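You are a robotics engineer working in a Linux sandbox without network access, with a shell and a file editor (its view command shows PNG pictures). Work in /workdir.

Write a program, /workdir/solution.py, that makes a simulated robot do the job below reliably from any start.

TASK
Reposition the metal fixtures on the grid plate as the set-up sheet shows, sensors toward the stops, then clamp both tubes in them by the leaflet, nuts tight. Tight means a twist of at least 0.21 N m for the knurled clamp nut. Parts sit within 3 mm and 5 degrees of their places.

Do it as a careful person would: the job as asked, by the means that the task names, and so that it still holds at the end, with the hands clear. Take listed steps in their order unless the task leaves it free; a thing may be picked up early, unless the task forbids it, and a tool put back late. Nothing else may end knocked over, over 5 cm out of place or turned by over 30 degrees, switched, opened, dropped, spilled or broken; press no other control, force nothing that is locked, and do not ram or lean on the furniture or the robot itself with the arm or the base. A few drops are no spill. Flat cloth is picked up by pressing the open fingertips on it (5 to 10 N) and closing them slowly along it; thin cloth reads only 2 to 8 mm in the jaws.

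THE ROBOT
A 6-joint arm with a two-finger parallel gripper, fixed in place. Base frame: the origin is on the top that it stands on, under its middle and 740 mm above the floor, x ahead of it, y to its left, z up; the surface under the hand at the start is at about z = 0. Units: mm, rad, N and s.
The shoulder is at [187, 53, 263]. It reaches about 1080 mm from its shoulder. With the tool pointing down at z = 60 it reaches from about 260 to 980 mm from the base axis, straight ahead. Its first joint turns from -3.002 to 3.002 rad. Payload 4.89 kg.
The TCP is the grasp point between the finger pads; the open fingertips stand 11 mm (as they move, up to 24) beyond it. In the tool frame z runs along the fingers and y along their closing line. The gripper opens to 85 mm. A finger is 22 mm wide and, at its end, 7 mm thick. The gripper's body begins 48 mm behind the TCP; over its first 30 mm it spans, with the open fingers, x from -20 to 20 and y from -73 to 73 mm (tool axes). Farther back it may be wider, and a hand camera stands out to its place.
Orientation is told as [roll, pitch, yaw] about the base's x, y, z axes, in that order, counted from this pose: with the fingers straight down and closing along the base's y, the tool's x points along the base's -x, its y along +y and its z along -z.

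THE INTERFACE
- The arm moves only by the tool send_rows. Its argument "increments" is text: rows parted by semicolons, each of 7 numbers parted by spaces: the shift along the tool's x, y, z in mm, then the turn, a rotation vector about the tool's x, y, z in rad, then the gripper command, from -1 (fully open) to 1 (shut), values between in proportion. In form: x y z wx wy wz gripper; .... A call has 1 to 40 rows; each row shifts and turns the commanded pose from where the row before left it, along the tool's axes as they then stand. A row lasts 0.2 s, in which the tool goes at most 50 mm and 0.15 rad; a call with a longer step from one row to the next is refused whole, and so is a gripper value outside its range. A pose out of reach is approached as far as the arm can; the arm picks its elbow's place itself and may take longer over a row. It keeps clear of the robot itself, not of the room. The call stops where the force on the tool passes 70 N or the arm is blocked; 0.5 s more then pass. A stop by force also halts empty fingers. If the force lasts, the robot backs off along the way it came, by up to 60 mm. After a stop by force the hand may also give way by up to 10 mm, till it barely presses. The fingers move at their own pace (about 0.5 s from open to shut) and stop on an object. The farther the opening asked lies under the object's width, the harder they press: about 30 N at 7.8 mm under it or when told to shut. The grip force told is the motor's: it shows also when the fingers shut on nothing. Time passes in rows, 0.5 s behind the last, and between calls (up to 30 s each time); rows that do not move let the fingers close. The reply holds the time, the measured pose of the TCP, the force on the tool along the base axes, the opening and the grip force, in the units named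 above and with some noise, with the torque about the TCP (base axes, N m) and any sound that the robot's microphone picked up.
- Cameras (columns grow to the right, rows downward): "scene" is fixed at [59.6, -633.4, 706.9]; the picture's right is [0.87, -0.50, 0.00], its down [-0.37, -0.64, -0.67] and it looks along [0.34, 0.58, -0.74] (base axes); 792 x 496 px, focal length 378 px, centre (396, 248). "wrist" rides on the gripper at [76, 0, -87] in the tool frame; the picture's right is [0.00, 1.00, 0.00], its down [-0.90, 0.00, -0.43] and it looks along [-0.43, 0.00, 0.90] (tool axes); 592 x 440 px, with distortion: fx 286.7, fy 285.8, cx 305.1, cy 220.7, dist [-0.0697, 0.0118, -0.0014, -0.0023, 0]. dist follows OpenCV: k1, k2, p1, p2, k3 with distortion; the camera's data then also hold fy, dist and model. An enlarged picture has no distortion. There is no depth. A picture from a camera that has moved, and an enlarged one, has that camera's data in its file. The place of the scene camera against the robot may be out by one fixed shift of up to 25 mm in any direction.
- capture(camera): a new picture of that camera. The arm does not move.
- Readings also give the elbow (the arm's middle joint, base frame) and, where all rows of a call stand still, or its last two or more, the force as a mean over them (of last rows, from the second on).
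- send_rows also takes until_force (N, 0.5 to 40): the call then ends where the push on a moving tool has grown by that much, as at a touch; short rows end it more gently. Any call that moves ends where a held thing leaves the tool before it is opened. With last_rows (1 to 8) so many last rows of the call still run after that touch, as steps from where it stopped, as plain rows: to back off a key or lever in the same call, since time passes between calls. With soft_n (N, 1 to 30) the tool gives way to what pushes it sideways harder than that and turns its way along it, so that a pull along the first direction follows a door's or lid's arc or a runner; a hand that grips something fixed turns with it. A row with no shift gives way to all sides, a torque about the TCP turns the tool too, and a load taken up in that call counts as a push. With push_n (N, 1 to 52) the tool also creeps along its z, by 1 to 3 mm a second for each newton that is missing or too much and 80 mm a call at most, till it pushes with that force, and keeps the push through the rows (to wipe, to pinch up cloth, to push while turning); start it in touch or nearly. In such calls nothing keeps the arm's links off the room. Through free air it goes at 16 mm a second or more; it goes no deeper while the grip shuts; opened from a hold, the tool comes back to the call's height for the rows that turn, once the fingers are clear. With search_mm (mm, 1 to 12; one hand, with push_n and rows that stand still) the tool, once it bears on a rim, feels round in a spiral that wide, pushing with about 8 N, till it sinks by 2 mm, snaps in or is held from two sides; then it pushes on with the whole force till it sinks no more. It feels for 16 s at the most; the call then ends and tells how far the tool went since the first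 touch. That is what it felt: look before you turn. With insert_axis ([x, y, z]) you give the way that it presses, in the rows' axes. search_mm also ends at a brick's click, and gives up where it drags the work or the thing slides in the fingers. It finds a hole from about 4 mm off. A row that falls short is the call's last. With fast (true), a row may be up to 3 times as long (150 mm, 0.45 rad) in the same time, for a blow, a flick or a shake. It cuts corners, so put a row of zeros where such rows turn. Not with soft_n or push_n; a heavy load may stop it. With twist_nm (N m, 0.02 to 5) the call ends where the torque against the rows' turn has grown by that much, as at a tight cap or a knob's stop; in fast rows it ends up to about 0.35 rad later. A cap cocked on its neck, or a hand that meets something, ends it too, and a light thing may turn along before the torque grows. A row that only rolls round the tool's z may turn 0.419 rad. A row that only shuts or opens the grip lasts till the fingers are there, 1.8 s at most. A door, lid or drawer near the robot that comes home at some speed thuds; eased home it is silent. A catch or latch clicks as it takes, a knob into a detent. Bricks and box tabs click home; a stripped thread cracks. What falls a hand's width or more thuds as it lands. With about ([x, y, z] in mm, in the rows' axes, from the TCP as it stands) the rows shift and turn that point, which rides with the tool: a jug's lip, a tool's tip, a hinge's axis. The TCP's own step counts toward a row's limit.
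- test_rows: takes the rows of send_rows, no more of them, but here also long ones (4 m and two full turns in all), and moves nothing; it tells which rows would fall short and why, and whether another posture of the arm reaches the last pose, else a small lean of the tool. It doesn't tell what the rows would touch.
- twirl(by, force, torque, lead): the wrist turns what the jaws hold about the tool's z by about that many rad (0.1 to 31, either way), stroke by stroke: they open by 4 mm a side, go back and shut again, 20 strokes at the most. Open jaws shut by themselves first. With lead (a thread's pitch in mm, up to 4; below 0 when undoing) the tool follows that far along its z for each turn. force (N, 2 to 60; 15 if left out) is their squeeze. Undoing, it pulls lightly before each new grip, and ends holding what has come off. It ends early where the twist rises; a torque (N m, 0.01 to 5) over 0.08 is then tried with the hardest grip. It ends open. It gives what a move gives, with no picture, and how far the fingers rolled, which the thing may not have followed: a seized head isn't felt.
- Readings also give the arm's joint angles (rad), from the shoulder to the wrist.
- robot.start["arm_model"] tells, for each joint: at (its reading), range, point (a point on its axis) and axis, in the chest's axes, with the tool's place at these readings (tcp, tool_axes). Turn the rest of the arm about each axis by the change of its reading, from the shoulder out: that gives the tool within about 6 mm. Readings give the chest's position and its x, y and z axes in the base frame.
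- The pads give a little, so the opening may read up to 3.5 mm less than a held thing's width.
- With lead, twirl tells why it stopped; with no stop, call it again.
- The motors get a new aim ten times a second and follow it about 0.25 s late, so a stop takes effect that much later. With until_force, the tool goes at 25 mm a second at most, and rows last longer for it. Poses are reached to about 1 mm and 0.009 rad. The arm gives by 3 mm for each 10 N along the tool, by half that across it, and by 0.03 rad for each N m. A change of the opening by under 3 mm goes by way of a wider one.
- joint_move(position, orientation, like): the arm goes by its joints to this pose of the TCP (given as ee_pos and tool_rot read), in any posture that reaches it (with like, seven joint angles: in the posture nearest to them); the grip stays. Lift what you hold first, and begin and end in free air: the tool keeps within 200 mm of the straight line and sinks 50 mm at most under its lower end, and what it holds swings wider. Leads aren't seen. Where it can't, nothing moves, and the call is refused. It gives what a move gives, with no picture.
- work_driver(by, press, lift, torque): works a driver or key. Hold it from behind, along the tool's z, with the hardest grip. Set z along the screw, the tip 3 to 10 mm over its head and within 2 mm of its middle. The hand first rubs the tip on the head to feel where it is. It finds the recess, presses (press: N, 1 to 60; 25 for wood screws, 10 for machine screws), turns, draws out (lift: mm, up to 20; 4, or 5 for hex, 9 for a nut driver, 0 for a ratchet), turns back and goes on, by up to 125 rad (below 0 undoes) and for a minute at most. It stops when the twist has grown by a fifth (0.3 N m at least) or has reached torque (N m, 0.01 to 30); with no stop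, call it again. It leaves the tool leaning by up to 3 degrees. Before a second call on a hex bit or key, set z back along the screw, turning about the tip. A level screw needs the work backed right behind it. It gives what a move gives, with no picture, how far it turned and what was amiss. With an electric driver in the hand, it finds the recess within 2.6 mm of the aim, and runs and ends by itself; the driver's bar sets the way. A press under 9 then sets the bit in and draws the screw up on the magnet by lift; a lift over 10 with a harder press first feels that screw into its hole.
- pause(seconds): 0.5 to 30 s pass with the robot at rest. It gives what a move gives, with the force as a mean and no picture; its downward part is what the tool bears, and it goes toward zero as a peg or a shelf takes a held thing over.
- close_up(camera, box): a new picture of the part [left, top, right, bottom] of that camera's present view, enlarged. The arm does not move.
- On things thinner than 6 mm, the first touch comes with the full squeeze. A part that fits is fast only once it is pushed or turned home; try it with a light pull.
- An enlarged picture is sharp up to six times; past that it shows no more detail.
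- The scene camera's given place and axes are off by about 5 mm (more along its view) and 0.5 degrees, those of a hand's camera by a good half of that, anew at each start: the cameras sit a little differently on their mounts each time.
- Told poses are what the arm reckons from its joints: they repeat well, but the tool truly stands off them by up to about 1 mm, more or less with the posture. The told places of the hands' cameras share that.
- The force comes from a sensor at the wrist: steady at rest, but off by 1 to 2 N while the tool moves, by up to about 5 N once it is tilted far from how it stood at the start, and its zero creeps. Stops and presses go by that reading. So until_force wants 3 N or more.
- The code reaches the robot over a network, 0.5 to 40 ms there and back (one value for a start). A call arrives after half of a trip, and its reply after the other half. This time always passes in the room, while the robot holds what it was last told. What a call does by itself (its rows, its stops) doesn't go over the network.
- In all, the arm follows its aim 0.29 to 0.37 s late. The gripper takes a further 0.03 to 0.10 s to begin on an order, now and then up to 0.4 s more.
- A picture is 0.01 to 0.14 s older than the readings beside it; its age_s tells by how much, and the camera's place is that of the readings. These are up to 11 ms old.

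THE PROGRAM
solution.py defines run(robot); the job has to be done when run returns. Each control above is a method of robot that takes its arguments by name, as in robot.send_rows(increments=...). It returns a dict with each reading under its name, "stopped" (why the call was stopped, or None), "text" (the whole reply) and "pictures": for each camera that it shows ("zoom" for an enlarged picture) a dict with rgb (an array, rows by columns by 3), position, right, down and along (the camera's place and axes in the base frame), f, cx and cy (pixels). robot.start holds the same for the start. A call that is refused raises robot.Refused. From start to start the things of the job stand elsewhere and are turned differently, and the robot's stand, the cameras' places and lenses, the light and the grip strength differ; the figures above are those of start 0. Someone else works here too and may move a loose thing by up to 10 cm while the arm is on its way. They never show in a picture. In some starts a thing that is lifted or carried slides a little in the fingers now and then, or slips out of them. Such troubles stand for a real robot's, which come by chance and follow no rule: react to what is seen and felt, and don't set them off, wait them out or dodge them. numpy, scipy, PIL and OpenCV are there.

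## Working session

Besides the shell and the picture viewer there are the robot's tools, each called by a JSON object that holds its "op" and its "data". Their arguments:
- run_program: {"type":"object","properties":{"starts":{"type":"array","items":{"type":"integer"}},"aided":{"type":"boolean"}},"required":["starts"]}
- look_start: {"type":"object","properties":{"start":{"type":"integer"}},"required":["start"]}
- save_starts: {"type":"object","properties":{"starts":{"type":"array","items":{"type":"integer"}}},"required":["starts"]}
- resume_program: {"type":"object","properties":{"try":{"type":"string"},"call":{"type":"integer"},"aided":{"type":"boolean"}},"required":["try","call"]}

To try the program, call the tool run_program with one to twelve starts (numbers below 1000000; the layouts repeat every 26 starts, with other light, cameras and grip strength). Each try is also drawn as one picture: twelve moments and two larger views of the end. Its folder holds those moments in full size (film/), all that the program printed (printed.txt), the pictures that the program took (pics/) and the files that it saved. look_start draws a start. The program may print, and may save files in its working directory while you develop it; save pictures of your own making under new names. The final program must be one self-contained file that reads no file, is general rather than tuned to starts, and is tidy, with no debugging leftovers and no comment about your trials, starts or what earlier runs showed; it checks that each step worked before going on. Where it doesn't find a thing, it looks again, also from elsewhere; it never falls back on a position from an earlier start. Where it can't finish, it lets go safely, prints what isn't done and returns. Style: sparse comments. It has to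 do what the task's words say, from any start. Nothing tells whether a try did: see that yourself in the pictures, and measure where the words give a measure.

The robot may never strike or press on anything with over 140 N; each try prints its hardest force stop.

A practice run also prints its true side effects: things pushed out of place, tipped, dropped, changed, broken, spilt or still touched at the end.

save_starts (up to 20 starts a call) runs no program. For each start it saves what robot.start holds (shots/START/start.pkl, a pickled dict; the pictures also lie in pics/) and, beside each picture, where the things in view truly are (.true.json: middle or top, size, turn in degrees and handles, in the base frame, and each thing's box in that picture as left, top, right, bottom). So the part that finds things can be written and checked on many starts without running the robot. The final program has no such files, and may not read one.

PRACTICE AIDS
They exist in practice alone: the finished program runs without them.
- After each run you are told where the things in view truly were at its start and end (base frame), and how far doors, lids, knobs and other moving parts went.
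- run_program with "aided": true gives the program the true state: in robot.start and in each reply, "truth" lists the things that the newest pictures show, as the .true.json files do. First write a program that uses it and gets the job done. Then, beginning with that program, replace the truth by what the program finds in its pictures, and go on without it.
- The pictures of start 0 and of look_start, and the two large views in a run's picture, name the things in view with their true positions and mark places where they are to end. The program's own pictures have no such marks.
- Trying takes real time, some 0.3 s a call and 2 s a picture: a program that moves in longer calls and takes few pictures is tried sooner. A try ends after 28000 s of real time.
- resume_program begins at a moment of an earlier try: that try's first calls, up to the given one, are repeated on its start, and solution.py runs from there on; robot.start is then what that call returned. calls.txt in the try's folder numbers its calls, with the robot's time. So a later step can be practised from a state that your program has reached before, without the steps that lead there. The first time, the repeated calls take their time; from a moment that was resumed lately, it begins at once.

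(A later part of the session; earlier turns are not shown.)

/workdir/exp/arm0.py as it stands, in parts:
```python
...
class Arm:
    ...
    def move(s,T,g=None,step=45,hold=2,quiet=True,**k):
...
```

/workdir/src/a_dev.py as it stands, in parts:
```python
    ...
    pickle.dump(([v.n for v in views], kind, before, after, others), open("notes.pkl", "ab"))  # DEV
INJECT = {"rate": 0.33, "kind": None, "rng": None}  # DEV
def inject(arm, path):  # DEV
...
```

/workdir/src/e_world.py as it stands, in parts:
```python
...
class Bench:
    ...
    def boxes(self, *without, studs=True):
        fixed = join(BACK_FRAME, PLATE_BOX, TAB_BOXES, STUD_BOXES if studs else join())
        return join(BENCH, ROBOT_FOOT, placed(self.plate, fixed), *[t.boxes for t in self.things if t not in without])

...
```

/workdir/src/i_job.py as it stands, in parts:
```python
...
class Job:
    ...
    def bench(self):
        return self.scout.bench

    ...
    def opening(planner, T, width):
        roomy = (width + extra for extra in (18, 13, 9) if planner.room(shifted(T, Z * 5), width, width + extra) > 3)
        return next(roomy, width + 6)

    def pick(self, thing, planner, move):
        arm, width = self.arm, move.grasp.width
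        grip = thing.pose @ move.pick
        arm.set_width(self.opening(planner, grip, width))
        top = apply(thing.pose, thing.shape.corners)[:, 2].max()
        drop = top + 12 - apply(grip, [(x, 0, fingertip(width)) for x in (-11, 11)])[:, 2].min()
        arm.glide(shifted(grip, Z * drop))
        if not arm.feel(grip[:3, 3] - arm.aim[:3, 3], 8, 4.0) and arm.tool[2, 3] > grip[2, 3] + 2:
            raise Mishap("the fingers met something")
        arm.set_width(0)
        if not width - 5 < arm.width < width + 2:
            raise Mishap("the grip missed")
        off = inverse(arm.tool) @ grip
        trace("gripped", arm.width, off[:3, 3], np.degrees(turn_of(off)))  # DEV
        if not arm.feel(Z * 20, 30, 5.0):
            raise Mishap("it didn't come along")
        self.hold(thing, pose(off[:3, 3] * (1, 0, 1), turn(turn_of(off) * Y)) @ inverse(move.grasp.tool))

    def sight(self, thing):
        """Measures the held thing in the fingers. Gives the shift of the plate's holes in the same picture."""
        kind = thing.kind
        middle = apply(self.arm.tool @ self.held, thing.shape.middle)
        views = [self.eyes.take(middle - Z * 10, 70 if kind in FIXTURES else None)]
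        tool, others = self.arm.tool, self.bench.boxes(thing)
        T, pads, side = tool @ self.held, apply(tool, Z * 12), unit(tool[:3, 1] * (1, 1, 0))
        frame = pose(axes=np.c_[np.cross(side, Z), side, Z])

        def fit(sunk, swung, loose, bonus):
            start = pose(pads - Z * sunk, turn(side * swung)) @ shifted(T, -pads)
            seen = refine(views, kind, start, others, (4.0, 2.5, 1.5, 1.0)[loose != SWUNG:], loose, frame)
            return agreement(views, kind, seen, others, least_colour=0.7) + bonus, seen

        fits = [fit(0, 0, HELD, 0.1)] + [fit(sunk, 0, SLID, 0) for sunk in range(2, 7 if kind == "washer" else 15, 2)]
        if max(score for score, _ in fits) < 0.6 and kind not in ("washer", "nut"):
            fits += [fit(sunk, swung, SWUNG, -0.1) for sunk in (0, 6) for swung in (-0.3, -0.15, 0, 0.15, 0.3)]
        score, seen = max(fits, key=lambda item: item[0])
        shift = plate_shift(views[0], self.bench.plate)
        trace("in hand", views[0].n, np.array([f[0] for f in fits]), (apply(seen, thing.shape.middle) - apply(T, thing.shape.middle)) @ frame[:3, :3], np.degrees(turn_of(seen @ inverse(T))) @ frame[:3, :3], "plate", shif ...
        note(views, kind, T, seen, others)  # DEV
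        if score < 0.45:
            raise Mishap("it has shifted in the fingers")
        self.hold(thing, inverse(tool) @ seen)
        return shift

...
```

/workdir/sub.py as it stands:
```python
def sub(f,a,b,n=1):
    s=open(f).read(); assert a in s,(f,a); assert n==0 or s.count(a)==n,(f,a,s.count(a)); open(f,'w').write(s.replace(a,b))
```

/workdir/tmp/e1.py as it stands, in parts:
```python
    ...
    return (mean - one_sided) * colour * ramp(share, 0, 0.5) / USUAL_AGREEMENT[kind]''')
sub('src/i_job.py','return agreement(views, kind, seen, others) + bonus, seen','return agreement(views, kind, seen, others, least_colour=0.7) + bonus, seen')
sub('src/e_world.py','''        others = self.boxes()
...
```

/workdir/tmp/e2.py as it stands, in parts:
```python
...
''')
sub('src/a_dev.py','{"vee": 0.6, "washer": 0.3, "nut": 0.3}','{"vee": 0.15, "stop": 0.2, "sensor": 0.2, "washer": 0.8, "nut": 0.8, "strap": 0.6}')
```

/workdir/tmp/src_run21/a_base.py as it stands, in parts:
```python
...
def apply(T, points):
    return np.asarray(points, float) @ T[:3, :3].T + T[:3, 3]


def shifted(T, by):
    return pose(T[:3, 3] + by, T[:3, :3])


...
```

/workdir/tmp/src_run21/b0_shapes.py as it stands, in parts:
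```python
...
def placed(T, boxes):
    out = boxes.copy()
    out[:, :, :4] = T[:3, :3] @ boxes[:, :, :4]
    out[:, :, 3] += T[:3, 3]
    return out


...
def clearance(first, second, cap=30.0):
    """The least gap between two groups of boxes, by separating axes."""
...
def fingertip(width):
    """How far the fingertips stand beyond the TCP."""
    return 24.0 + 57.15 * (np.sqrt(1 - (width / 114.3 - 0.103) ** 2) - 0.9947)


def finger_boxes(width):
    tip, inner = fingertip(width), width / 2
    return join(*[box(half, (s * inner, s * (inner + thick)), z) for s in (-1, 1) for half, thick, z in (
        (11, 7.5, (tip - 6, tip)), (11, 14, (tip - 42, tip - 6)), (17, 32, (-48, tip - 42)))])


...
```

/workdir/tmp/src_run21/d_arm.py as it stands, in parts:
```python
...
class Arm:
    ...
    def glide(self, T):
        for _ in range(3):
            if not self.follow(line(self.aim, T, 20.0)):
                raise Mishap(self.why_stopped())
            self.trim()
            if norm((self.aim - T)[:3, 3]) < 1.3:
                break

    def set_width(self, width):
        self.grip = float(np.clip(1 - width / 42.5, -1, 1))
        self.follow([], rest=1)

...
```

{"op": "run_program", "data": {"starts": [1,5,7,8,15,18,22,25], "aided": true}}

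```text
start 1: the program ran to its end; ended at 1637 s after 683 calls; force stops 0; side effects: none; picture: runs/023_start1/film.png
truly, at the start (base frame, mm): vee fixture middle [385.0, 4.0, 30.0], turned -135.0 degrees; vee fixture middle [640.0, -251.0, 30.0], turned -135.0 degrees; vee fixture middle [442.0, 60.0, 30.0], turned -135.0 degrees; vee fixture middle [696.0, -194.0, 30.0], turned -135.0 degrees; end stop middle [541.0, 111.0, 10.0], turned 45.0 degrees; end stop middle [708.0, -54.0, 10.0], turned 43.0 degrees; sensor post middle [394.0, -232.0, 38.0], turned 147.0 degrees; sensor post middle [589.0, -420.0, 38.0], turned 128.0 degrees; cut tube middle [277.0, 168.0, 31.0], turned 45.0 degrees; cut tube middle [317.0, 136.0, 31.0], turned 45.0 degrees; clamp strap middle [820.0, -304.0, 10.0], turned -99.0 degrees; thick washer middle [539.0, -373.0, 4.0], turned 114.0 degrees; clamp strap middle [485.0, -478.0, 10.0], turned 169.0 degrees; thick washer middle [729.0, -265.0, 4.0], turned 101.0 degrees; knurled clamp nut middle [678.0, -451.0, 10.0], turned 71.0 degrees; knurled clamp nut middle [732.0, -397.0, 10.0], turned 24.0 degrees
truly, at the end (base frame, mm): vee fixture middle [442.0, -81.0, 30.0], turned 135.0 degrees; vee fixture middle [555.0, -195.0, 30.0], turned -45.0 degrees; vee fixture middle [498.0, -25.0, 30.0], turned -45.0 degrees; vee fixture middle [612.0, -138.0, 30.0], turned -45.0 degrees; end stop middle [470.0, 4.0, 43.0], turned 135.0 degrees; end stop middle [414.0, -53.0, 43.0], turned -45.0 degrees; sensor post middle [580.0, -219.0, 43.0], turned -45.0 degrees; sensor post middle [636.0, -163.0, 43.0], turned -45.0 degrees; cut tube middle [492.0, -131.0, 55.0], turned -45.0 degrees; cut tube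 middle [548.0, -75.0, 55.0], turned -45.0 degrees; clamp strap middle [498.0, -82.0, 70.0], turned -45.0 degrees; thick washer middle [555.0, -137.0, 84.0], turned -67.0 degrees; clamp strap middle [555.0, -139.0, 70.0], turned -45.0 degrees; thick washer middle [499.0, -81.0, 84.0], turned 114.0 degrees; knurled clamp nut middle [542.0, -104.0, 28.0], turned -123.0 degrees; knurled clamp nut middle [499.0, -81.0, 98.0], turned -59.0 degrees
vee: it slipped out
vee: it slipped out
sensor: it is not seen where it should be
sensor: the fingers met something
sensor: the fingers met something
sensor: the fingers met something
sensor: it slipped out
washer: dropped on purpose
washer: it is not seen where it should be
nut: dropped on purpose
nut: there is no room to grip it
nut: there is no room to grip it
nut: there is no room to grip it
nut: there is no room to grip it
nut: there is no room to grip it
nut: there is no room to grip it
nut: there is no room to grip it
nut: there is no room to grip it
nut: there is no room to grip it
nut: there is no room to grip it
nut: there is no room to grip it
nut: there is no room to grip it
nut: there is no room to grip it
Stopped: a nut could not be put in its place. Not done: nut 2

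start 5: the program ran to its end; ended at 989 s after 379 calls; force stops 0; side effects: none; picture: runs/023_start5/film.png
truly, at the start (base frame, mm): vee fixture middle [275.0, -270.0, 30.0], turned -180.0 degrees; vee fixture middle [275.0, -630.0, 30.0], turned -180.0 degrees; vee fixture middle [439.0, -243.0, 25.0], turned 2.0 degrees; vee fixture middle [355.0, -630.0, 30.0], turned -180.0 degrees; end stop middle [395.0, -270.0, 43.0], turned -180.0 degrees; end stop middle [456.0, -619.0, 10.0], turned 97.0 degrees; sensor post middle [299.0, -194.0, 38.0], turned -95.0 degrees; sensor post middle [270.0, -810.0, 38.0], turned 104.0 degrees; cut tube middle [315.0, -77.0, 31.0], turned 0.0 degrees; cut tube middle [321.0, -128.0, 31.0], turned 0.0 degrees; clamp strap middle [385.0, -758.0, 10.0], turned -90.0 degrees; thick washer middle [203.0, -802.0, 4.0], turned 118.0 degrees; clamp strap middle [421.0, -916.0, 10.0], turned 28.0 degrees; thick washer middle [321.0, -715.0, 4.0], turned -117.0 degrees; knurled clamp nut middle [68.0, -627.0, 10.0], turned -80.0 degrees; knurled clamp nut middle [104.0, -703.0, 10.0], turned 154.0 degrees
truly, at the end (base frame, mm): vee fixture middle [255.0, -370.0, 30.0], turned -90.0 degrees; vee fixture middle [255.0, -530.0, 30.0], turned -90.0 degrees; vee fixture middle [335.0, -370.0, 30.0], turned -90.0 degrees; vee fixture middle [335.0, -530.0, 30.0], turned -90.0 degrees; end stop middle [335.0, -330.0, 43.0], turned -90.0 degrees; end stop middle [255.0, -330.0, 43.0], turned -90.0 degrees; sensor post middle [255.0, -565.0, 43.0], turned -90.0 degrees; sensor post middle [335.0, -565.0, 43.0], turned -90.0 degrees; cut tube middle [255.0, -441.0, 55.0], turned -90.0 degrees; cut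 tube middle [335.0, -441.0, 55.0], turned -90.0 degrees; clamp strap middle [296.0, -410.0, 70.0], turned -90.0 degrees; thick washer middle [296.0, -490.0, 84.0], turned 133.0 degrees; clamp strap middle [296.0, -490.0, 70.0], turned 90.0 degrees; knurled clamp nut middle [295.0, -410.0, 98.0], turned -157.0 degrees; knurled clamp nut middle [295.0, -490.0, 98.0], turned 66.0 degrees; leaflet middle [578.0, -689.0, 133.0], turned -90.0 degrees
tube: dropped on purpose
washer: dropped on purpose

start 7: the program ran to its end; ended at 1207 s after 454 calls; force stops 0; side effects: none; picture: runs/023_start7/film.png
truly, at the start (base frame, mm): vee fixture middle [275.0, -270.0, 30.0], turned -180.0 degrees; vee fixture middle [275.0, -630.0, 30.0], turned -180.0 degrees; vee fixture middle [456.0, -306.0, 10.0], turned 27.0 degrees; vee fixture middle [355.0, -630.0, 30.0], turned -180.0 degrees; end stop middle [395.0, -270.0, 43.0], turned -180.0 degrees; end stop middle [395.0, -630.0, 43.0], turned -180.0 degrees; sensor post middle [428.0, -191.0, 38.0], turned 113.0 degrees; sensor post middle [323.0, -768.0, 38.0], turned 27.0 degrees; cut tube middle [315.0, -77.0, 31.0], turned 0.0 degrees; cut tube middle [321.0, -128.0, 31.0], turned 0.0 degrees; clamp strap middle [70.0, -580.0, 10.0], turned 27.0 degrees; thick washer middle [258.0, -807.0, 4.0], turned 88.0 degrees; clamp strap middle [334.0, -914.0, 10.0], turned -30.0 degrees; thick washer middle [213.0, -806.0, 4.0], turned 162.0 degrees; knurled clamp nut middle [211.0, -743.0, 10.0], turned -55.0 degrees; knurled clamp nut middle [77.0, -806.0, 10.0], turned -61.0 degrees
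truly, at the end (base frame, mm): vee fixture middle [255.0, -370.0, 30.0], turned -90.0 degrees; vee fixture middle [255.0, -530.0, 30.0], turned -90.0 degrees; vee fixture middle [335.0, -370.0, 30.0], turned 90.0 degrees; vee fixture middle [335.0, -530.0, 30.0], turned 90.0 degrees; end stop middle [335.0, -330.0, 43.0], turned -90.0 degrees; end stop middle [255.0, -330.0, 43.0], turned -90.0 degrees; sensor post middle [255.0, -565.0, 43.0], turned -90.0 degrees; sensor post middle [335.0, -565.0, 43.0], turned -90.0 degrees; cut tube middle [255.0, -441.0, 56.0], turned -90.0 degrees; cut tube middle [335.0, -441.0, 56.0], turned -90.0 degrees; clamp strap middle [295.0, -410.0, 70.0], turned 90.0 degrees; thick washer middle [294.0, -518.0, 22.0], turned -5.0 degrees; clamp strap middle [296.0, -490.0, 70.0], turned 90.0 degrees; thick washer middle [295.0, -410.0, 84.0], turned 177.0 degrees; knurled clamp nut middle [211.0, -743.0, 10.0], turned -55.0 degrees; knurled clamp nut middle [77.0, -806.0, 10.0], turned -61.0 degrees
washer: dropped on purpose
washer: dropped on purpose
washer: there is no room to grip it
washer: there is no room to grip it
washer: there is no room to grip it
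washer: there is no room to grip it
washer: there is no room to grip it
washer: there is no room to grip it
washer: there is no room to grip it
washer: there is no room to grip it
washer: there is no room to grip it
washer: there is no room to grip it
washer: there is no room to grip it
washer: there is no room to grip it
Stopped: a washer could not be put in its place. Not done: washer 2, nut 1, nut 2

start 8: the program ran to its end; ended at 1206 s after 514 calls; force stops 0; side effects: none; picture: runs/023_start8/film.png
truly, at the start (base frame, mm): vee fixture middle [385.0, 4.0, 30.0], turned -135.0 degrees; vee fixture middle [640.0, -251.0, 30.0], turned -135.0 degrees; vee fixture middle [442.0, 60.0, 30.0], turned -135.0 degrees; vee fixture middle [696.0, -194.0, 30.0], turned -135.0 degrees; end stop middle [454.0, 185.0, 10.0], turned -128.0 degrees; end stop middle [725.0, -166.0, 43.0], turned -135.0 degrees; sensor post middle [276.0, -173.0, 38.0], turned -56.0 degrees; sensor post middle [837.0, -357.0, 38.0], turned -84.0 degrees; cut tube middle [277.0, 168.0, 31.0], turned 45.0 degrees; cut tube middle [317.0, 136.0, 31.0], turned 45.0 degrees; clamp strap middle [781.0, -270.0, 10.0], turned -28.0 degrees; thick washer middle [887.0, -394.0, 4.0], turned 24.0 degrees; clamp strap middle [456.0, -300.0, 10.0], turned -110.0 degrees; thick washer middle [857.0, -290.0, 4.0], turned -134.0 degrees; knurled clamp nut middle [606.0, -404.0, 10.0], turned -158.0 degrees; knurled clamp nut middle [671.0, -462.0, 10.0], turned 146.0 degrees
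truly, at the end (base frame, mm): vee fixture middle [442.0, -81.0, 30.0], turned -45.0 degrees; vee fixture middle [555.0, -195.0, 30.0], turned -45.0 degrees; vee fixture middle [498.0, -25.0, 30.0], turned -45.0 degrees; vee fixture middle [612.0, -138.0, 30.0], turned 135.0 degrees; end stop middle [470.0, 4.0, 43.0], turned -45.0 degrees; end stop middle [413.0, -53.0, 43.0], turned 135.0 degrees; sensor post middle [580.0, -219.0, 43.0], turned -45.0 degrees; sensor post middle [636.0, -163.0, 43.0], turned -45.0 degrees; cut tube middle [491.0, -131.0, 55.0], turned -45.0 degrees; cut tube middle [548.0, -75.0, 55.0], turned -45.0 degrees; clamp strap middle [554.0, -138.0, 70.0], turned 135.0 degrees; thick washer middle [555.0, -137.0, 84.0], turned 24.0 degrees; clamp strap middle [498.0, -81.0, 70.0], turned -45.0 degrees; knurled clamp nut middle [499.0, -81.0, 98.0], turned 119.0 degrees; knurled clamp nut middle [555.0, -138.0, 98.0], turned 63.0 degrees; leaflet middle [894.0, -78.0, 133.0], turned -45.0 degrees
stop: dropped on purpose
stop: dropped on purpose
sensor: it is not seen where it should be
tube: dropped on purpose
strap: dropped on purpose
strap: dropped on purpose

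start 15: the program ran to its end; ended at 1162 s after 459 calls; force stops 0; side effects: none; picture: runs/023_start15/film.png
truly, at the start (base frame, mm): vee fixture middle [385.0, 4.0, 30.0], turned -135.0 degrees; vee fixture middle [640.0, -251.0, 30.0], turned -135.0 degrees; vee fixture middle [442.0, 60.0, 30.0], turned -135.0 degrees; vee fixture middle [697.0, -194.0, 30.0], turned -135.0 degrees; end stop middle [470.0, 88.0, 43.0], turned -135.0 degrees; end stop middle [712.0, -77.0, 10.0], turned 15.0 degrees; sensor post middle [318.0, -223.0, 38.0], turned -126.0 degrees; sensor post middle [741.0, -338.0, 38.0], turned -20.0 degrees; cut tube middle [277.0, 168.0, 31.0], turned 45.0 degrees; cut tube middle [317.0, 136.0, 31.0], turned 45.0 degrees; clamp strap middle [811.0, -249.0, 10.0], turned -50.0 degrees; thick washer middle [631.0, -534.0, 4.0], turned -121.0 degrees; clamp strap middle [881.0, -408.0, 10.0], turned -172.0 degrees; thick washer middle [544.0, -464.0, 4.0], turned 35.0 degrees; knurled clamp nut middle [682.0, -409.0, 10.0], turned -27.0 degrees; knurled clamp nut middle [758.0, -458.0, 10.0], turned 179.0 degrees
truly, at the end (base frame, mm): vee fixture middle [442.0, -81.0, 30.0], turned -45.0 degrees; vee fixture middle [555.0, -195.0, 30.0], turned -45.0 degrees; vee fixture middle [498.0, -25.0, 30.0], turned 135.0 degrees; vee fixture middle [611.0, -138.0, 30.0], turned -45.0 degrees; end stop middle [470.0, 4.0, 43.0], turned -45.0 degrees; end stop middle [414.0, -53.0, 43.0], turned -45.0 degrees; sensor post middle [580.0, -219.0, 43.0], turned -45.0 degrees; sensor post middle [637.0, -163.0, 43.0], turned -45.0 degrees; cut tube middle [492.0, -132.0, 55.0], turned -45.0 degrees; cut tube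 middle [548.0, -75.0, 55.0], turned -45.0 degrees; clamp strap middle [499.0, -81.0, 70.0], turned -46.0 degrees; thick washer middle [555.0, -137.0, 84.0], turned -91.0 degrees; clamp strap middle [556.0, -138.0, 70.0], turned 135.0 degrees; knurled clamp nut middle [499.0, -81.0, 98.0], turned 97.0 degrees; knurled clamp nut middle [555.0, -138.0, 98.0], turned 10.0 degrees; leaflet middle [884.0, -71.0, 133.0], turned -45.0 degrees
stop: it has to be laid down elsewhere for a proper grip
nut: dropped on purpose
nut: it has to be laid down elsewhere for a proper grip
nut: dropped on purpose
nut: dropped on purpose
nut: dropped on purpose

start 18: the program ran to its end; ended at 2095 s after 1054 calls; force stops 0; side effects: fx washer on the floor; picture: runs/023_start18/film.png
truly, at the start (base frame, mm): vee fixture middle [385.0, 4.0, 30.0], turned -135.0 degrees; vee fixture middle [640.0, -251.0, 30.0], turned -135.0 degrees; vee fixture middle [542.0, 103.0, 10.0], turned 47.0 degrees; vee fixture middle [696.0, -194.0, 30.0], turned -135.0 degrees; end stop middle [470.0, 88.0, 43.0], turned -135.0 degrees; end stop middle [725.0, -166.0, 43.0], turned -135.0 degrees; sensor post middle [285.0, -199.0, 38.0], turned 6.0 degrees; sensor post middle [457.0, -436.0, 38.0], turned 172.0 degrees; cut tube middle [277.0, 168.0, 31.0], turned 45.0 degrees; cut tube middle [317.0, 136.0, 31.0], turned 45.0 degrees; clamp strap middle [826.0, -278.0, 10.0], turned -48.0 degrees; thick washer middle [429.0, -293.0, 4.0], turned -44.0 degrees; clamp strap middle [779.0, -399.0, 10.0], turned 45.0 degrees; thick washer middle [908.0, -312.0, 4.0], turned -144.0 degrees; knurled clamp nut middle [632.0, -448.0, 10.0], turned -168.0 degrees; knurled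 clamp nut middle [661.0, -546.0, 10.0], turned 117.0 degrees
truly, at the end (base frame, mm): vee fixture middle [442.0, -81.0, 30.0], turned -45.0 degrees; vee fixture middle [555.0, -195.0, 30.0], turned -45.0 degrees; vee fixture middle [498.0, -25.0, 30.0], turned -45.0 degrees; vee fixture middle [612.0, -138.0, 30.0], turned -45.0 degrees; end stop middle [470.0, 3.0, 43.0], turned -45.0 degrees; end stop middle [414.0, -53.0, 43.0], turned -45.0 degrees; sensor post middle [580.0, -219.0, 43.0], turned -45.0 degrees; sensor post middle [637.0, -162.0, 43.0], turned -45.0 degrees; cut tube middle [493.0, -132.0, 56.0], turned -45.0 degrees; cut tube middle [549.0, -75.0, 56.0], turned -45.0 degrees; clamp strap middle [499.0, -81.0, 70.0], turned -45.0 degrees; clamp strap middle [555.0, -138.0, 70.0], turned 135.0 degrees; thick washer middle [499.0, -81.0, 84.0], turned -137.0 degrees; knurled clamp nut middle [632.0, -448.0, 10.0], turned -168.0 degrees; knurled clamp nut middle [661.0, -546.0, 10.0], turned 117.0 degrees
vee: it has shifted in the fingers
tube: dropped on purpose
washer: dropped on purpose
washer: it is not seen where it should be
washer: it is not seen where it should be
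washer: it is not seen where it should be
washer: it is not seen where it should be
washer: it is not seen where it should be
washer: it is not seen where it should be
washer: it is not seen where it should be
washer: it is not seen where it should be
washer: it is not seen where it should be
washer: it is not seen where it should be
washer: it is not seen where it should be
washer: there is no room to grip it
washer: it is not seen where it should be
washer: it is not seen where it should be
washer: it is not seen where it should be
washer: it is not seen where it should be
Stopped: a washer could not be put in its place. Not done: washer 2, nut 1, nut 2

start 22: the program ran to its end; ended at 914 s after 330 calls; force stops 0; side effects: none; picture: runs/023_start22/film.png
truly, at the start (base frame, mm): vee fixture middle [275.0, -270.0, 30.0], turned -180.0 degrees; vee fixture middle [275.0, -630.0, 30.0], turned -180.0 degrees; vee fixture middle [355.0, -270.0, 30.0], turned -180.0 degrees; vee fixture middle [355.0, -630.0, 30.0], turned -180.0 degrees; end stop middle [395.0, -270.0, 43.0], turned -180.0 degrees; end stop middle [395.0, -630.0, 43.0], turned -180.0 degrees; sensor post middle [242.0, -192.0, 38.0], turned -99.0 degrees; sensor post middle [56.0, -396.0, 38.0], turned 113.0 degrees; cut tube middle [315.0, -77.0, 31.0], turned 0.0 degrees; cut tube middle [321.0, -128.0, 31.0], turned 0.0 degrees; clamp strap middle [262.0, -885.0, 10.0], turned -20.0 degrees; thick washer middle [296.0, -736.0, 4.0], turned 60.0 degrees; clamp strap middle [355.0, -841.0, 10.0], turned 163.0 degrees; thick washer middle [154.0, -750.0, 4.0], turned -143.0 degrees; knurled clamp nut middle [108.0, -565.0, 10.0], turned 178.0 degrees; knurled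 clamp nut middle [58.0, -770.0, 10.0], turned -56.0 degrees
truly, at the end (base frame, mm): vee fixture middle [255.0, -370.0, 30.0], turned -90.0 degrees; vee fixture middle [255.0, -530.0, 30.0], turned -90.0 degrees; vee fixture middle [335.0, -370.0, 30.0], turned 90.0 degrees; vee fixture middle [335.0, -530.0, 30.0], turned 90.0 degrees; end stop middle [335.0, -330.0, 43.0], turned -90.0 degrees; end stop middle [255.0, -330.0, 43.0], turned -90.0 degrees; sensor post middle [255.0, -565.0, 43.0], turned -90.0 degrees; sensor post middle [335.0, -565.0, 43.0], turned -90.0 degrees; cut tube middle [255.0, -441.0, 55.0], turned -90.0 degrees; cut tube middle [335.0, -441.0, 55.0], turned -90.0 degrees; clamp strap middle [295.0, -490.0, 70.0], turned 90.0 degrees; clamp strap middle [295.0, -410.0, 70.0], turned -90.0 degrees; thick washer middle [296.0, -490.0, 84.0], turned -128.0 degrees; knurled clamp nut middle [295.0, -410.0, 98.0], turned 133.0 degrees; knurled clamp nut middle [295.0, -490.0, 98.0], turned -134.0 degrees; leaflet middle [554.0, -675.0, 133.0], turned -86.0 degrees
vee: it slipped out
washer: the grip missed

start 25: the program ran to its end; ended at 1117 s after 419 calls; force stops 0; side effects: none; picture: runs/023_start25/film.png
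truly, at the start (base frame, mm): vee fixture middle [385.0, 4.0, 30.0], turned -135.0 degrees; vee fixture middle [640.0, -251.0, 30.0], turned -135.0 degrees; vee fixture middle [502.0, 145.0, 10.0], turned -116.0 degrees; vee fixture middle [696.0, -194.0, 30.0], turned -135.0 degrees; end stop middle [470.0, 88.0, 43.0], turned -135.0 degrees; end stop middle [725.0, -166.0, 43.0], turned -135.0 degrees; sensor post middle [481.0, -295.0, 15.0], turned 115.0 degrees; sensor post middle [808.0, -362.0, 38.0], turned -16.0 degrees; cut tube middle [277.0, 168.0, 31.0], turned 45.0 degrees; cut tube middle [317.0, 136.0, 31.0], turned 45.0 degrees; clamp strap middle [776.0, -256.0, 10.0], turned -1.0 degrees; thick washer middle [435.0, -313.0, 4.0], turned -105.0 degrees; clamp strap middle [930.0, -344.0, 10.0], turned -133.0 degrees; thick washer middle [750.0, -121.0, 4.0], turned 142.0 degrees; knurled clamp nut middle [682.0, -365.0, 10.0], turned 4.0 degrees; knurled clamp nut middle [560.0, -383.0, 10.0], turned -154.0 degrees
truly, at the end (base frame, mm): vee fixture middle [442.0, -81.0, 30.0], turned -45.0 degrees; vee fixture middle [555.0, -195.0, 30.0], turned -45.0 degrees; vee fixture middle [499.0, -25.0, 30.0], turned 135.0 degrees; vee fixture middle [612.0, -138.0, 30.0], turned 135.0 degrees; end stop middle [470.0, 4.0, 43.0], turned -45.0 degrees; end stop middle [413.0, -53.0, 43.0], turned -45.0 degrees; sensor post middle [636.0, -163.0, 43.0], turned -45.0 degrees; sensor post middle [580.0, -219.0, 43.0], turned -45.0 degrees; cut tube middle [491.0, -131.0, 55.0], turned -45.0 degrees; cut tube middle [548.0, -75.0, 55.0], turned -45.0 degrees; clamp strap middle [498.0, -81.0, 70.0], turned 135.0 degrees; thick washer middle [499.0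, -81.0, 84.0], turned 71.0 degrees; clamp strap middle [555.0, -138.0, 70.0], turned -45.0 degrees; thick washer middle [556.0, -138.0, 84.0], turned 75.0 degrees; knurled clamp nut middle [555.0, -138.0, 98.0], turned -29.0 degrees; knurled clamp nut middle [499.0, -81.0, 98.0], turned 136.0 degrees
sensor: dropped on purpose
sensor: the grip missed
tube: dropped on purpose
washer: dropped on purpose
washer: dropped on purpose
```

```bash
cd /workdir; awk '/===== sensor/{f=1} /===== tube/{exit} f' runs/023_start1/log.txt | grep -B1 "MISHAP\|found\|measure\|plan" | grep -v "^--\|VIEW" | cut -c1-150 | sed -n '1,34p'; echo; grep -B3 "MISHAP it has shifted" runs/023_start18/log.txt | grep "in hand" | cut -c1-260;  grep -B7 "MISHAP the grip missed" runs/023_start22/log.txt | cut -c1-130; grep -A14 "MISHAP the grip missed" runs/023_start22/log.txt | grep found;  grep -B14 "MISHAP the grip missed" runs/023_start22/log.txt | grep ====
```

```text
  355 ===== sensor [120.  40.  18.] from [ 258.36 -175.32   44.  ] t 393.1
  356 plan w 28 cost 0.15 tilts 0.0 0.0 True True
  358 measure sensor [50] 1.12 [ 0.82 -0.56 -0.07] [-0.09 -0.09 -0.14]
  369 holes 13 0.06
  369 measure sensor [52] 1.19 [-0.16 -0.05 -0.05] [0.05 0.05 0.13]
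  369 ===== sensor [120. -40.  18.] from [ -12.26 -181.89   44.  ] t 420.6
  369 plan w 28 cost 0.15 tilts 0.0 0.0 True True
  375 measure sensor [53] -0.0 [-3.87 -0.67  0.  ] [ 0.  -0.   1.6]
  375 MISHAP it is not seen where it should be
  381 moved []
  483 found sensor 1.14 [ -68.73 -230.84   22.27] [-0.66  0.73 -0.18]
  483 ===== sensor [120. -40.  18.] from [ -68.73 -230.84   22.27] t 441.1
  483 plan w 20 cost 0.76 tilts 28.27 6.0 False False
  493 measure sensor [57] 1.04 [ 1.75 -1.48 -1.63] [ 1.14  0.44 -0.96]
  495 measure sensor [57, 58] 0.92 [-1.03  1.12  1.87] [0.94 0.02 0.2 ]
  496 plan w 20 cost 0.76 tilts 27.11 6.0 False False
  497 measure sensor [59] 0.99 [ 0.5   0.   -0.09] [-0.    0.03 -0.25]
  499 rows 13 {'until_force': 8} [ 307.8 -210.8   75.7] [-0.33  0.1  36.82] [0.2 0.5 1.7] 37.7 stopped in row 6: the force on the tool changed by as m
  499 MISHAP the fingers met something
  505 moved []
  506 found sensor 1.12 [ -63.34 -233.89   22.46] [-0.65  0.73 -0.21]
  506 ===== sensor [120. -40.  18.] from [ -63.34 -233.89   22.46] t 497.6
  507 plan w 20 cost 0.76 tilts 28.07 6.0 False False
  509 measure sensor [63] 1.05 [ 1.66 -1.29 -2.05] [-0.05 -0.46  0.22]
  511 measure sensor [63, 64] 0.89 [-1.03  0.98  1.95] [ 1.04  0.43 -0.17]
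  511 plan w 20 cost 0.76 tilts 27.28 6.0 False False
  513 measure sensor [65] 0.99 [ 0.16 -0.43 -0.08] [-0.01 -0.1   0.07]
  515 rows 13 {'until_force': 8} [ 307.4 -218.7   47.7] [-0.29 -0.26  8.9 ] [-0.2  0.1  1.6] 37.7 stopped in row 13: the force on the tool changed by 
  515 MISHAP the fingers met something
  521 moved []
  582 found sensor 1.1 [ -48.01 -240.85   21.85] [-0.66  0.73 -0.19]
  582 ===== sensor [120. -40.  18.] from [ -48.01 -240.85   21.85] t 523.2
  582 plan w 20 cost 0.76 tilts 27.95 6.0 False False
  591 measure sensor [69] 1.09 [ 1.92 -0.59 -1.48] [ 0.4   0.59 -0.66]

  232 in hand 28 [0.34 0.23 0.17 0.19 0.19 0.25 0.25 0.37 0.03 0.08 0.16 0.12 0.09 0.05 0.06 0.06 0.07 0.07] [  0.33  -0.43 -15.86] [-0.02  0.02  0.07] plate [ 0.02  0.39 -0.01]
  355 rows 13 {} [ 295.9 -736.6   90. ] [ 0.57  0.17 -0.18] [0.  1.3 0.1] 85.3 None ['t: 428.6', 'mean force: [0.24, 0.66, 0.08]',
  356 VIEW 53
  356 measure washer [53] 0.92 [ 0.32  0.24 -0.  ] [-0.01 -0.    0.  ]
  357 rows 2 {} [ 295.9 -736.5   90. ] [ 0.51  0.25 -0.11] [ 0.4  0.6 -0.3] 42.0 None ['t: 430.1', 'mean force: [0.19, 0.89, -0.06
  357 rows 3 {} [ 295.8 -736.6   44.1] [ 0.15 -0.07  0.12] [-0.1  0.4 -0.2] 42.0 None ['t: 431.4', 'wrist_torque: [-0.05, -0.03, 0
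  358 rows 5 {'until_force': 8} [ 296.  -736.8   24.4] [ 0.35 -0.27 -0.77] [-0.2  0.6 -0.3] 42.0 None ['t: 433.0', 'wrist_torque: 
  358 rows 2 {} [ 296.  -736.8   24.2] [ 0.35 -0.27 -0.97] [ 0.4 -0.1 -0.1] 0.0 None ['t: 434.3', 'mean force: [0.15, 0.08, -0.14]
  358 MISHAP the grip missed
  365 found washer 1.06 [279.32 -88.24   3.93] [ 0.02 -0.02  1.  ]
  354 ===== washer [-40.    0.   84.2] from [286.51   0.55   4.  ] t 425.0
```

```bash
cd /workdir && ./py exp/notes.py 23_1 f53 58 59 23_18 28; grep -B9 "MISHAP it has shifted" runs/023_start18/log.txt | cut -c1-150;  awk '/===== sensor \[120. -40/{f=1} f' runs/023_start1/log.txt | head -4 | cut -c1-200
```

```text
  224 rows 2 {} [ 697.4 -193.7   87.1] [0.22 0.6  0.6 ] [-0.5  0.  -0.2] 70.4 None ['t: 191.1', 'wrist_torque: [-0.01, -0.09, -0.01]', 'finger_force: 
  225 rows 11 {'until_force': 8} [ 697.  -194.1   44.8] [-0.18  0.2   0.3 ] [-0.4  0.4 -0.2] 70.4 None ['t: 194.1', 'wrist_torque: [-0.05, -0.03, 0.01
  226 rows 2 {} [ 697.  -194.1   44.9] [-0.18  0.2   0.4 ] [ 0.3 -0.4  0.1] 51.8 None ['t: 195.4', 'mean force: [-0.36, 0.11, 0.38]', 'wrist_torque: [
  226 gripped 51.8 [ 0.02 -0.27  0.4 ] [-0.11 -0.11  0.21]
  227 rows 4 {'until_force': 30} [ 697.2 -194.5   65.5] [ 0.02 -0.2   1.  ] [-0.2  0.2 -2.1] 51.8 None ['t: 196.9', 'wrist_torque: [-0.03, -0.04, -0.0
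  230 rows 19 {} [ 611.6 -138.4   78.1] [-0.08  0.07  0.05] [-0.1  0.  -2.1] 51.8 None ['t: 201.5', 'mean force: [-0.11, 0.21, -2.15]', 'wrist_torque:
  231 VIEW 28
  232 holes 11 0.05
  232 in hand 28 [0.34 0.23 0.17 0.19 0.19 0.25 0.25 0.37 0.03 0.08 0.16 0.12 0.09 0.05 0.06 0.06 0.07 0.07] [  0.33  -0.43 -15.86] [-0.02  0.02  0.07
  232 MISHAP it has shifted in the fingers
  369 ===== sensor [120. -40.  18.] from [ -12.26 -181.89   44.  ] t 420.6
  369 plan w 28 cost 0.15 tilts 0.0 0.0 True True
  373 rows 40 {} [ 409.5 -231.4  134.2] [-0.61 -0.41  0.09] [0.3 0.4 0. ] 85.3 None ['t: 429.6', 'wrist_torque: [-0.03, 0.01, 0.0]', 'finger_force: 0.0']
  374 rows 7 {} [ 388.4 -229.9  134.4] [-0.93 -0.45  0.68] [1.2 0.2 0.5] 85.3 None ['t: 431.7', 'mean force: [0.79, 0.11, 0.4]', 'wrist_torque: [0.0, 0.14, 0.0]', 'finger_force: 0.1']
```

View /workdir/tmp/a.png

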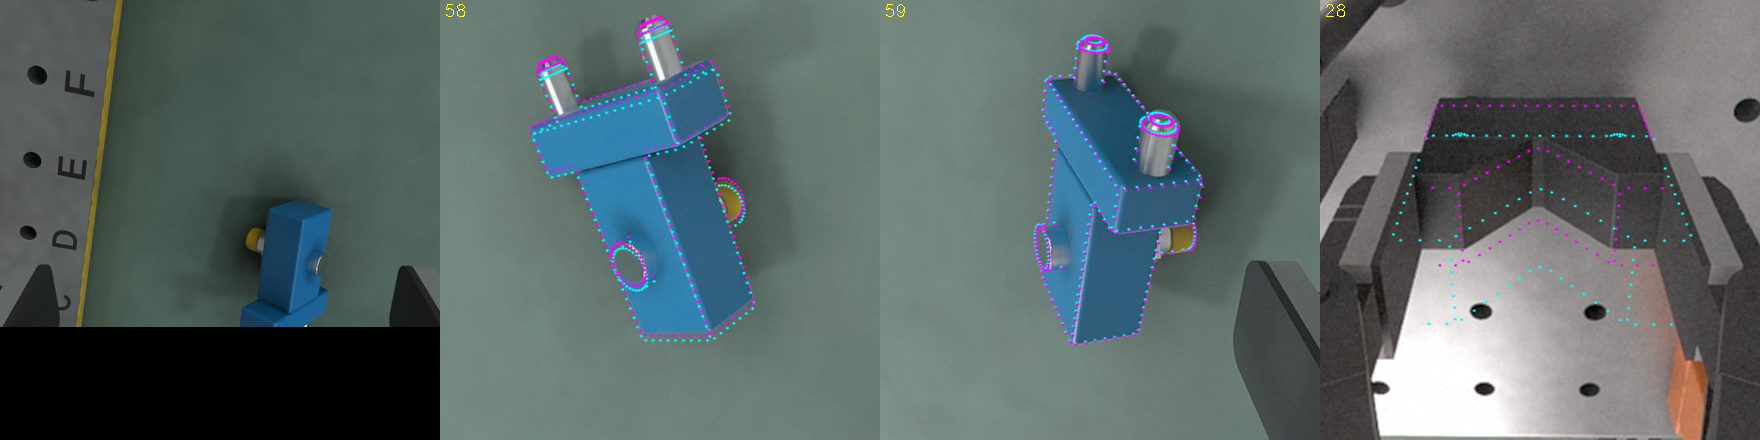

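```bash
cd /workdir && cat > tmp/e3.py <<'E'
from sub import sub
sub('src/i_job.py','''    def pick(self, thing, planner, move):
        arm, width = self.arm, move.grasp.width
        grip = thing.pose @ move.pick
        arm.set_width(self.opening(planner, grip, width))
        top = apply(thing.pose, thing.shape.corners)[:, 2].max()
        drop = top + 12 - apply(grip, [(x, 0, fingertip(width)) for x in (-11, 11)])[:, 2].min()
        arm.glide(shifted(grip, Z * drop))
''','''    def way_in(self, thing, grip, width):
        """From where the fingers go down about a thing: straight above, or in line with its sides if it lies askew."""
        top = apply(thing.pose, thing.shape.corners)[:, 2].max()
        drop = top + 12 - apply(grip, [(x, y, fingertip(width)) for x in (-11, 11) for y in (-20, 20)])[:, 2].min()
        fingers, obstacles = finger_boxes(self.arm.width), self.bench.boxes()

        def room(way):
            return min(clearance(placed(shifted(grip, way * k / 5), fingers), obstacles, 3.0) for k in range(1, 6))

        return shifted(grip, max((way * drop / way[2] for way in (Z, Z - grip[:3, 1] * grip[2, 1])), key=room))

    def pick(self, thing, planner, move):
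        arm, width = self.arm, move.grasp.width
        grip = thing.pose @ move.pick
        arm.set_width(self.opening(planner, grip, width))
        arm.glide(self.way_in(thing, grip, width))
''')
sub('src/i_job.py','7 if kind == "washer" else 15, 2)','7 if kind == "washer" else 21, 2)')
sub('src/a_dev.py','"rate": 0.33','"rate": 0.0')
E
./py tmp/e3.py && ./build; grep -n " 441.1 s\| 43[3-9]\.. s" runs/023_start1/calls.txt
```

```text
1898 solution.py
221:221 433.8 s send_rows
222:222 436.0 s send_rows
223:223 436.0 s close_up
224:224 438.3 s send_rows
225:225 438.3 s close_up
226:226 441.1 s send_rows
227:227 441.1 s close_up
```

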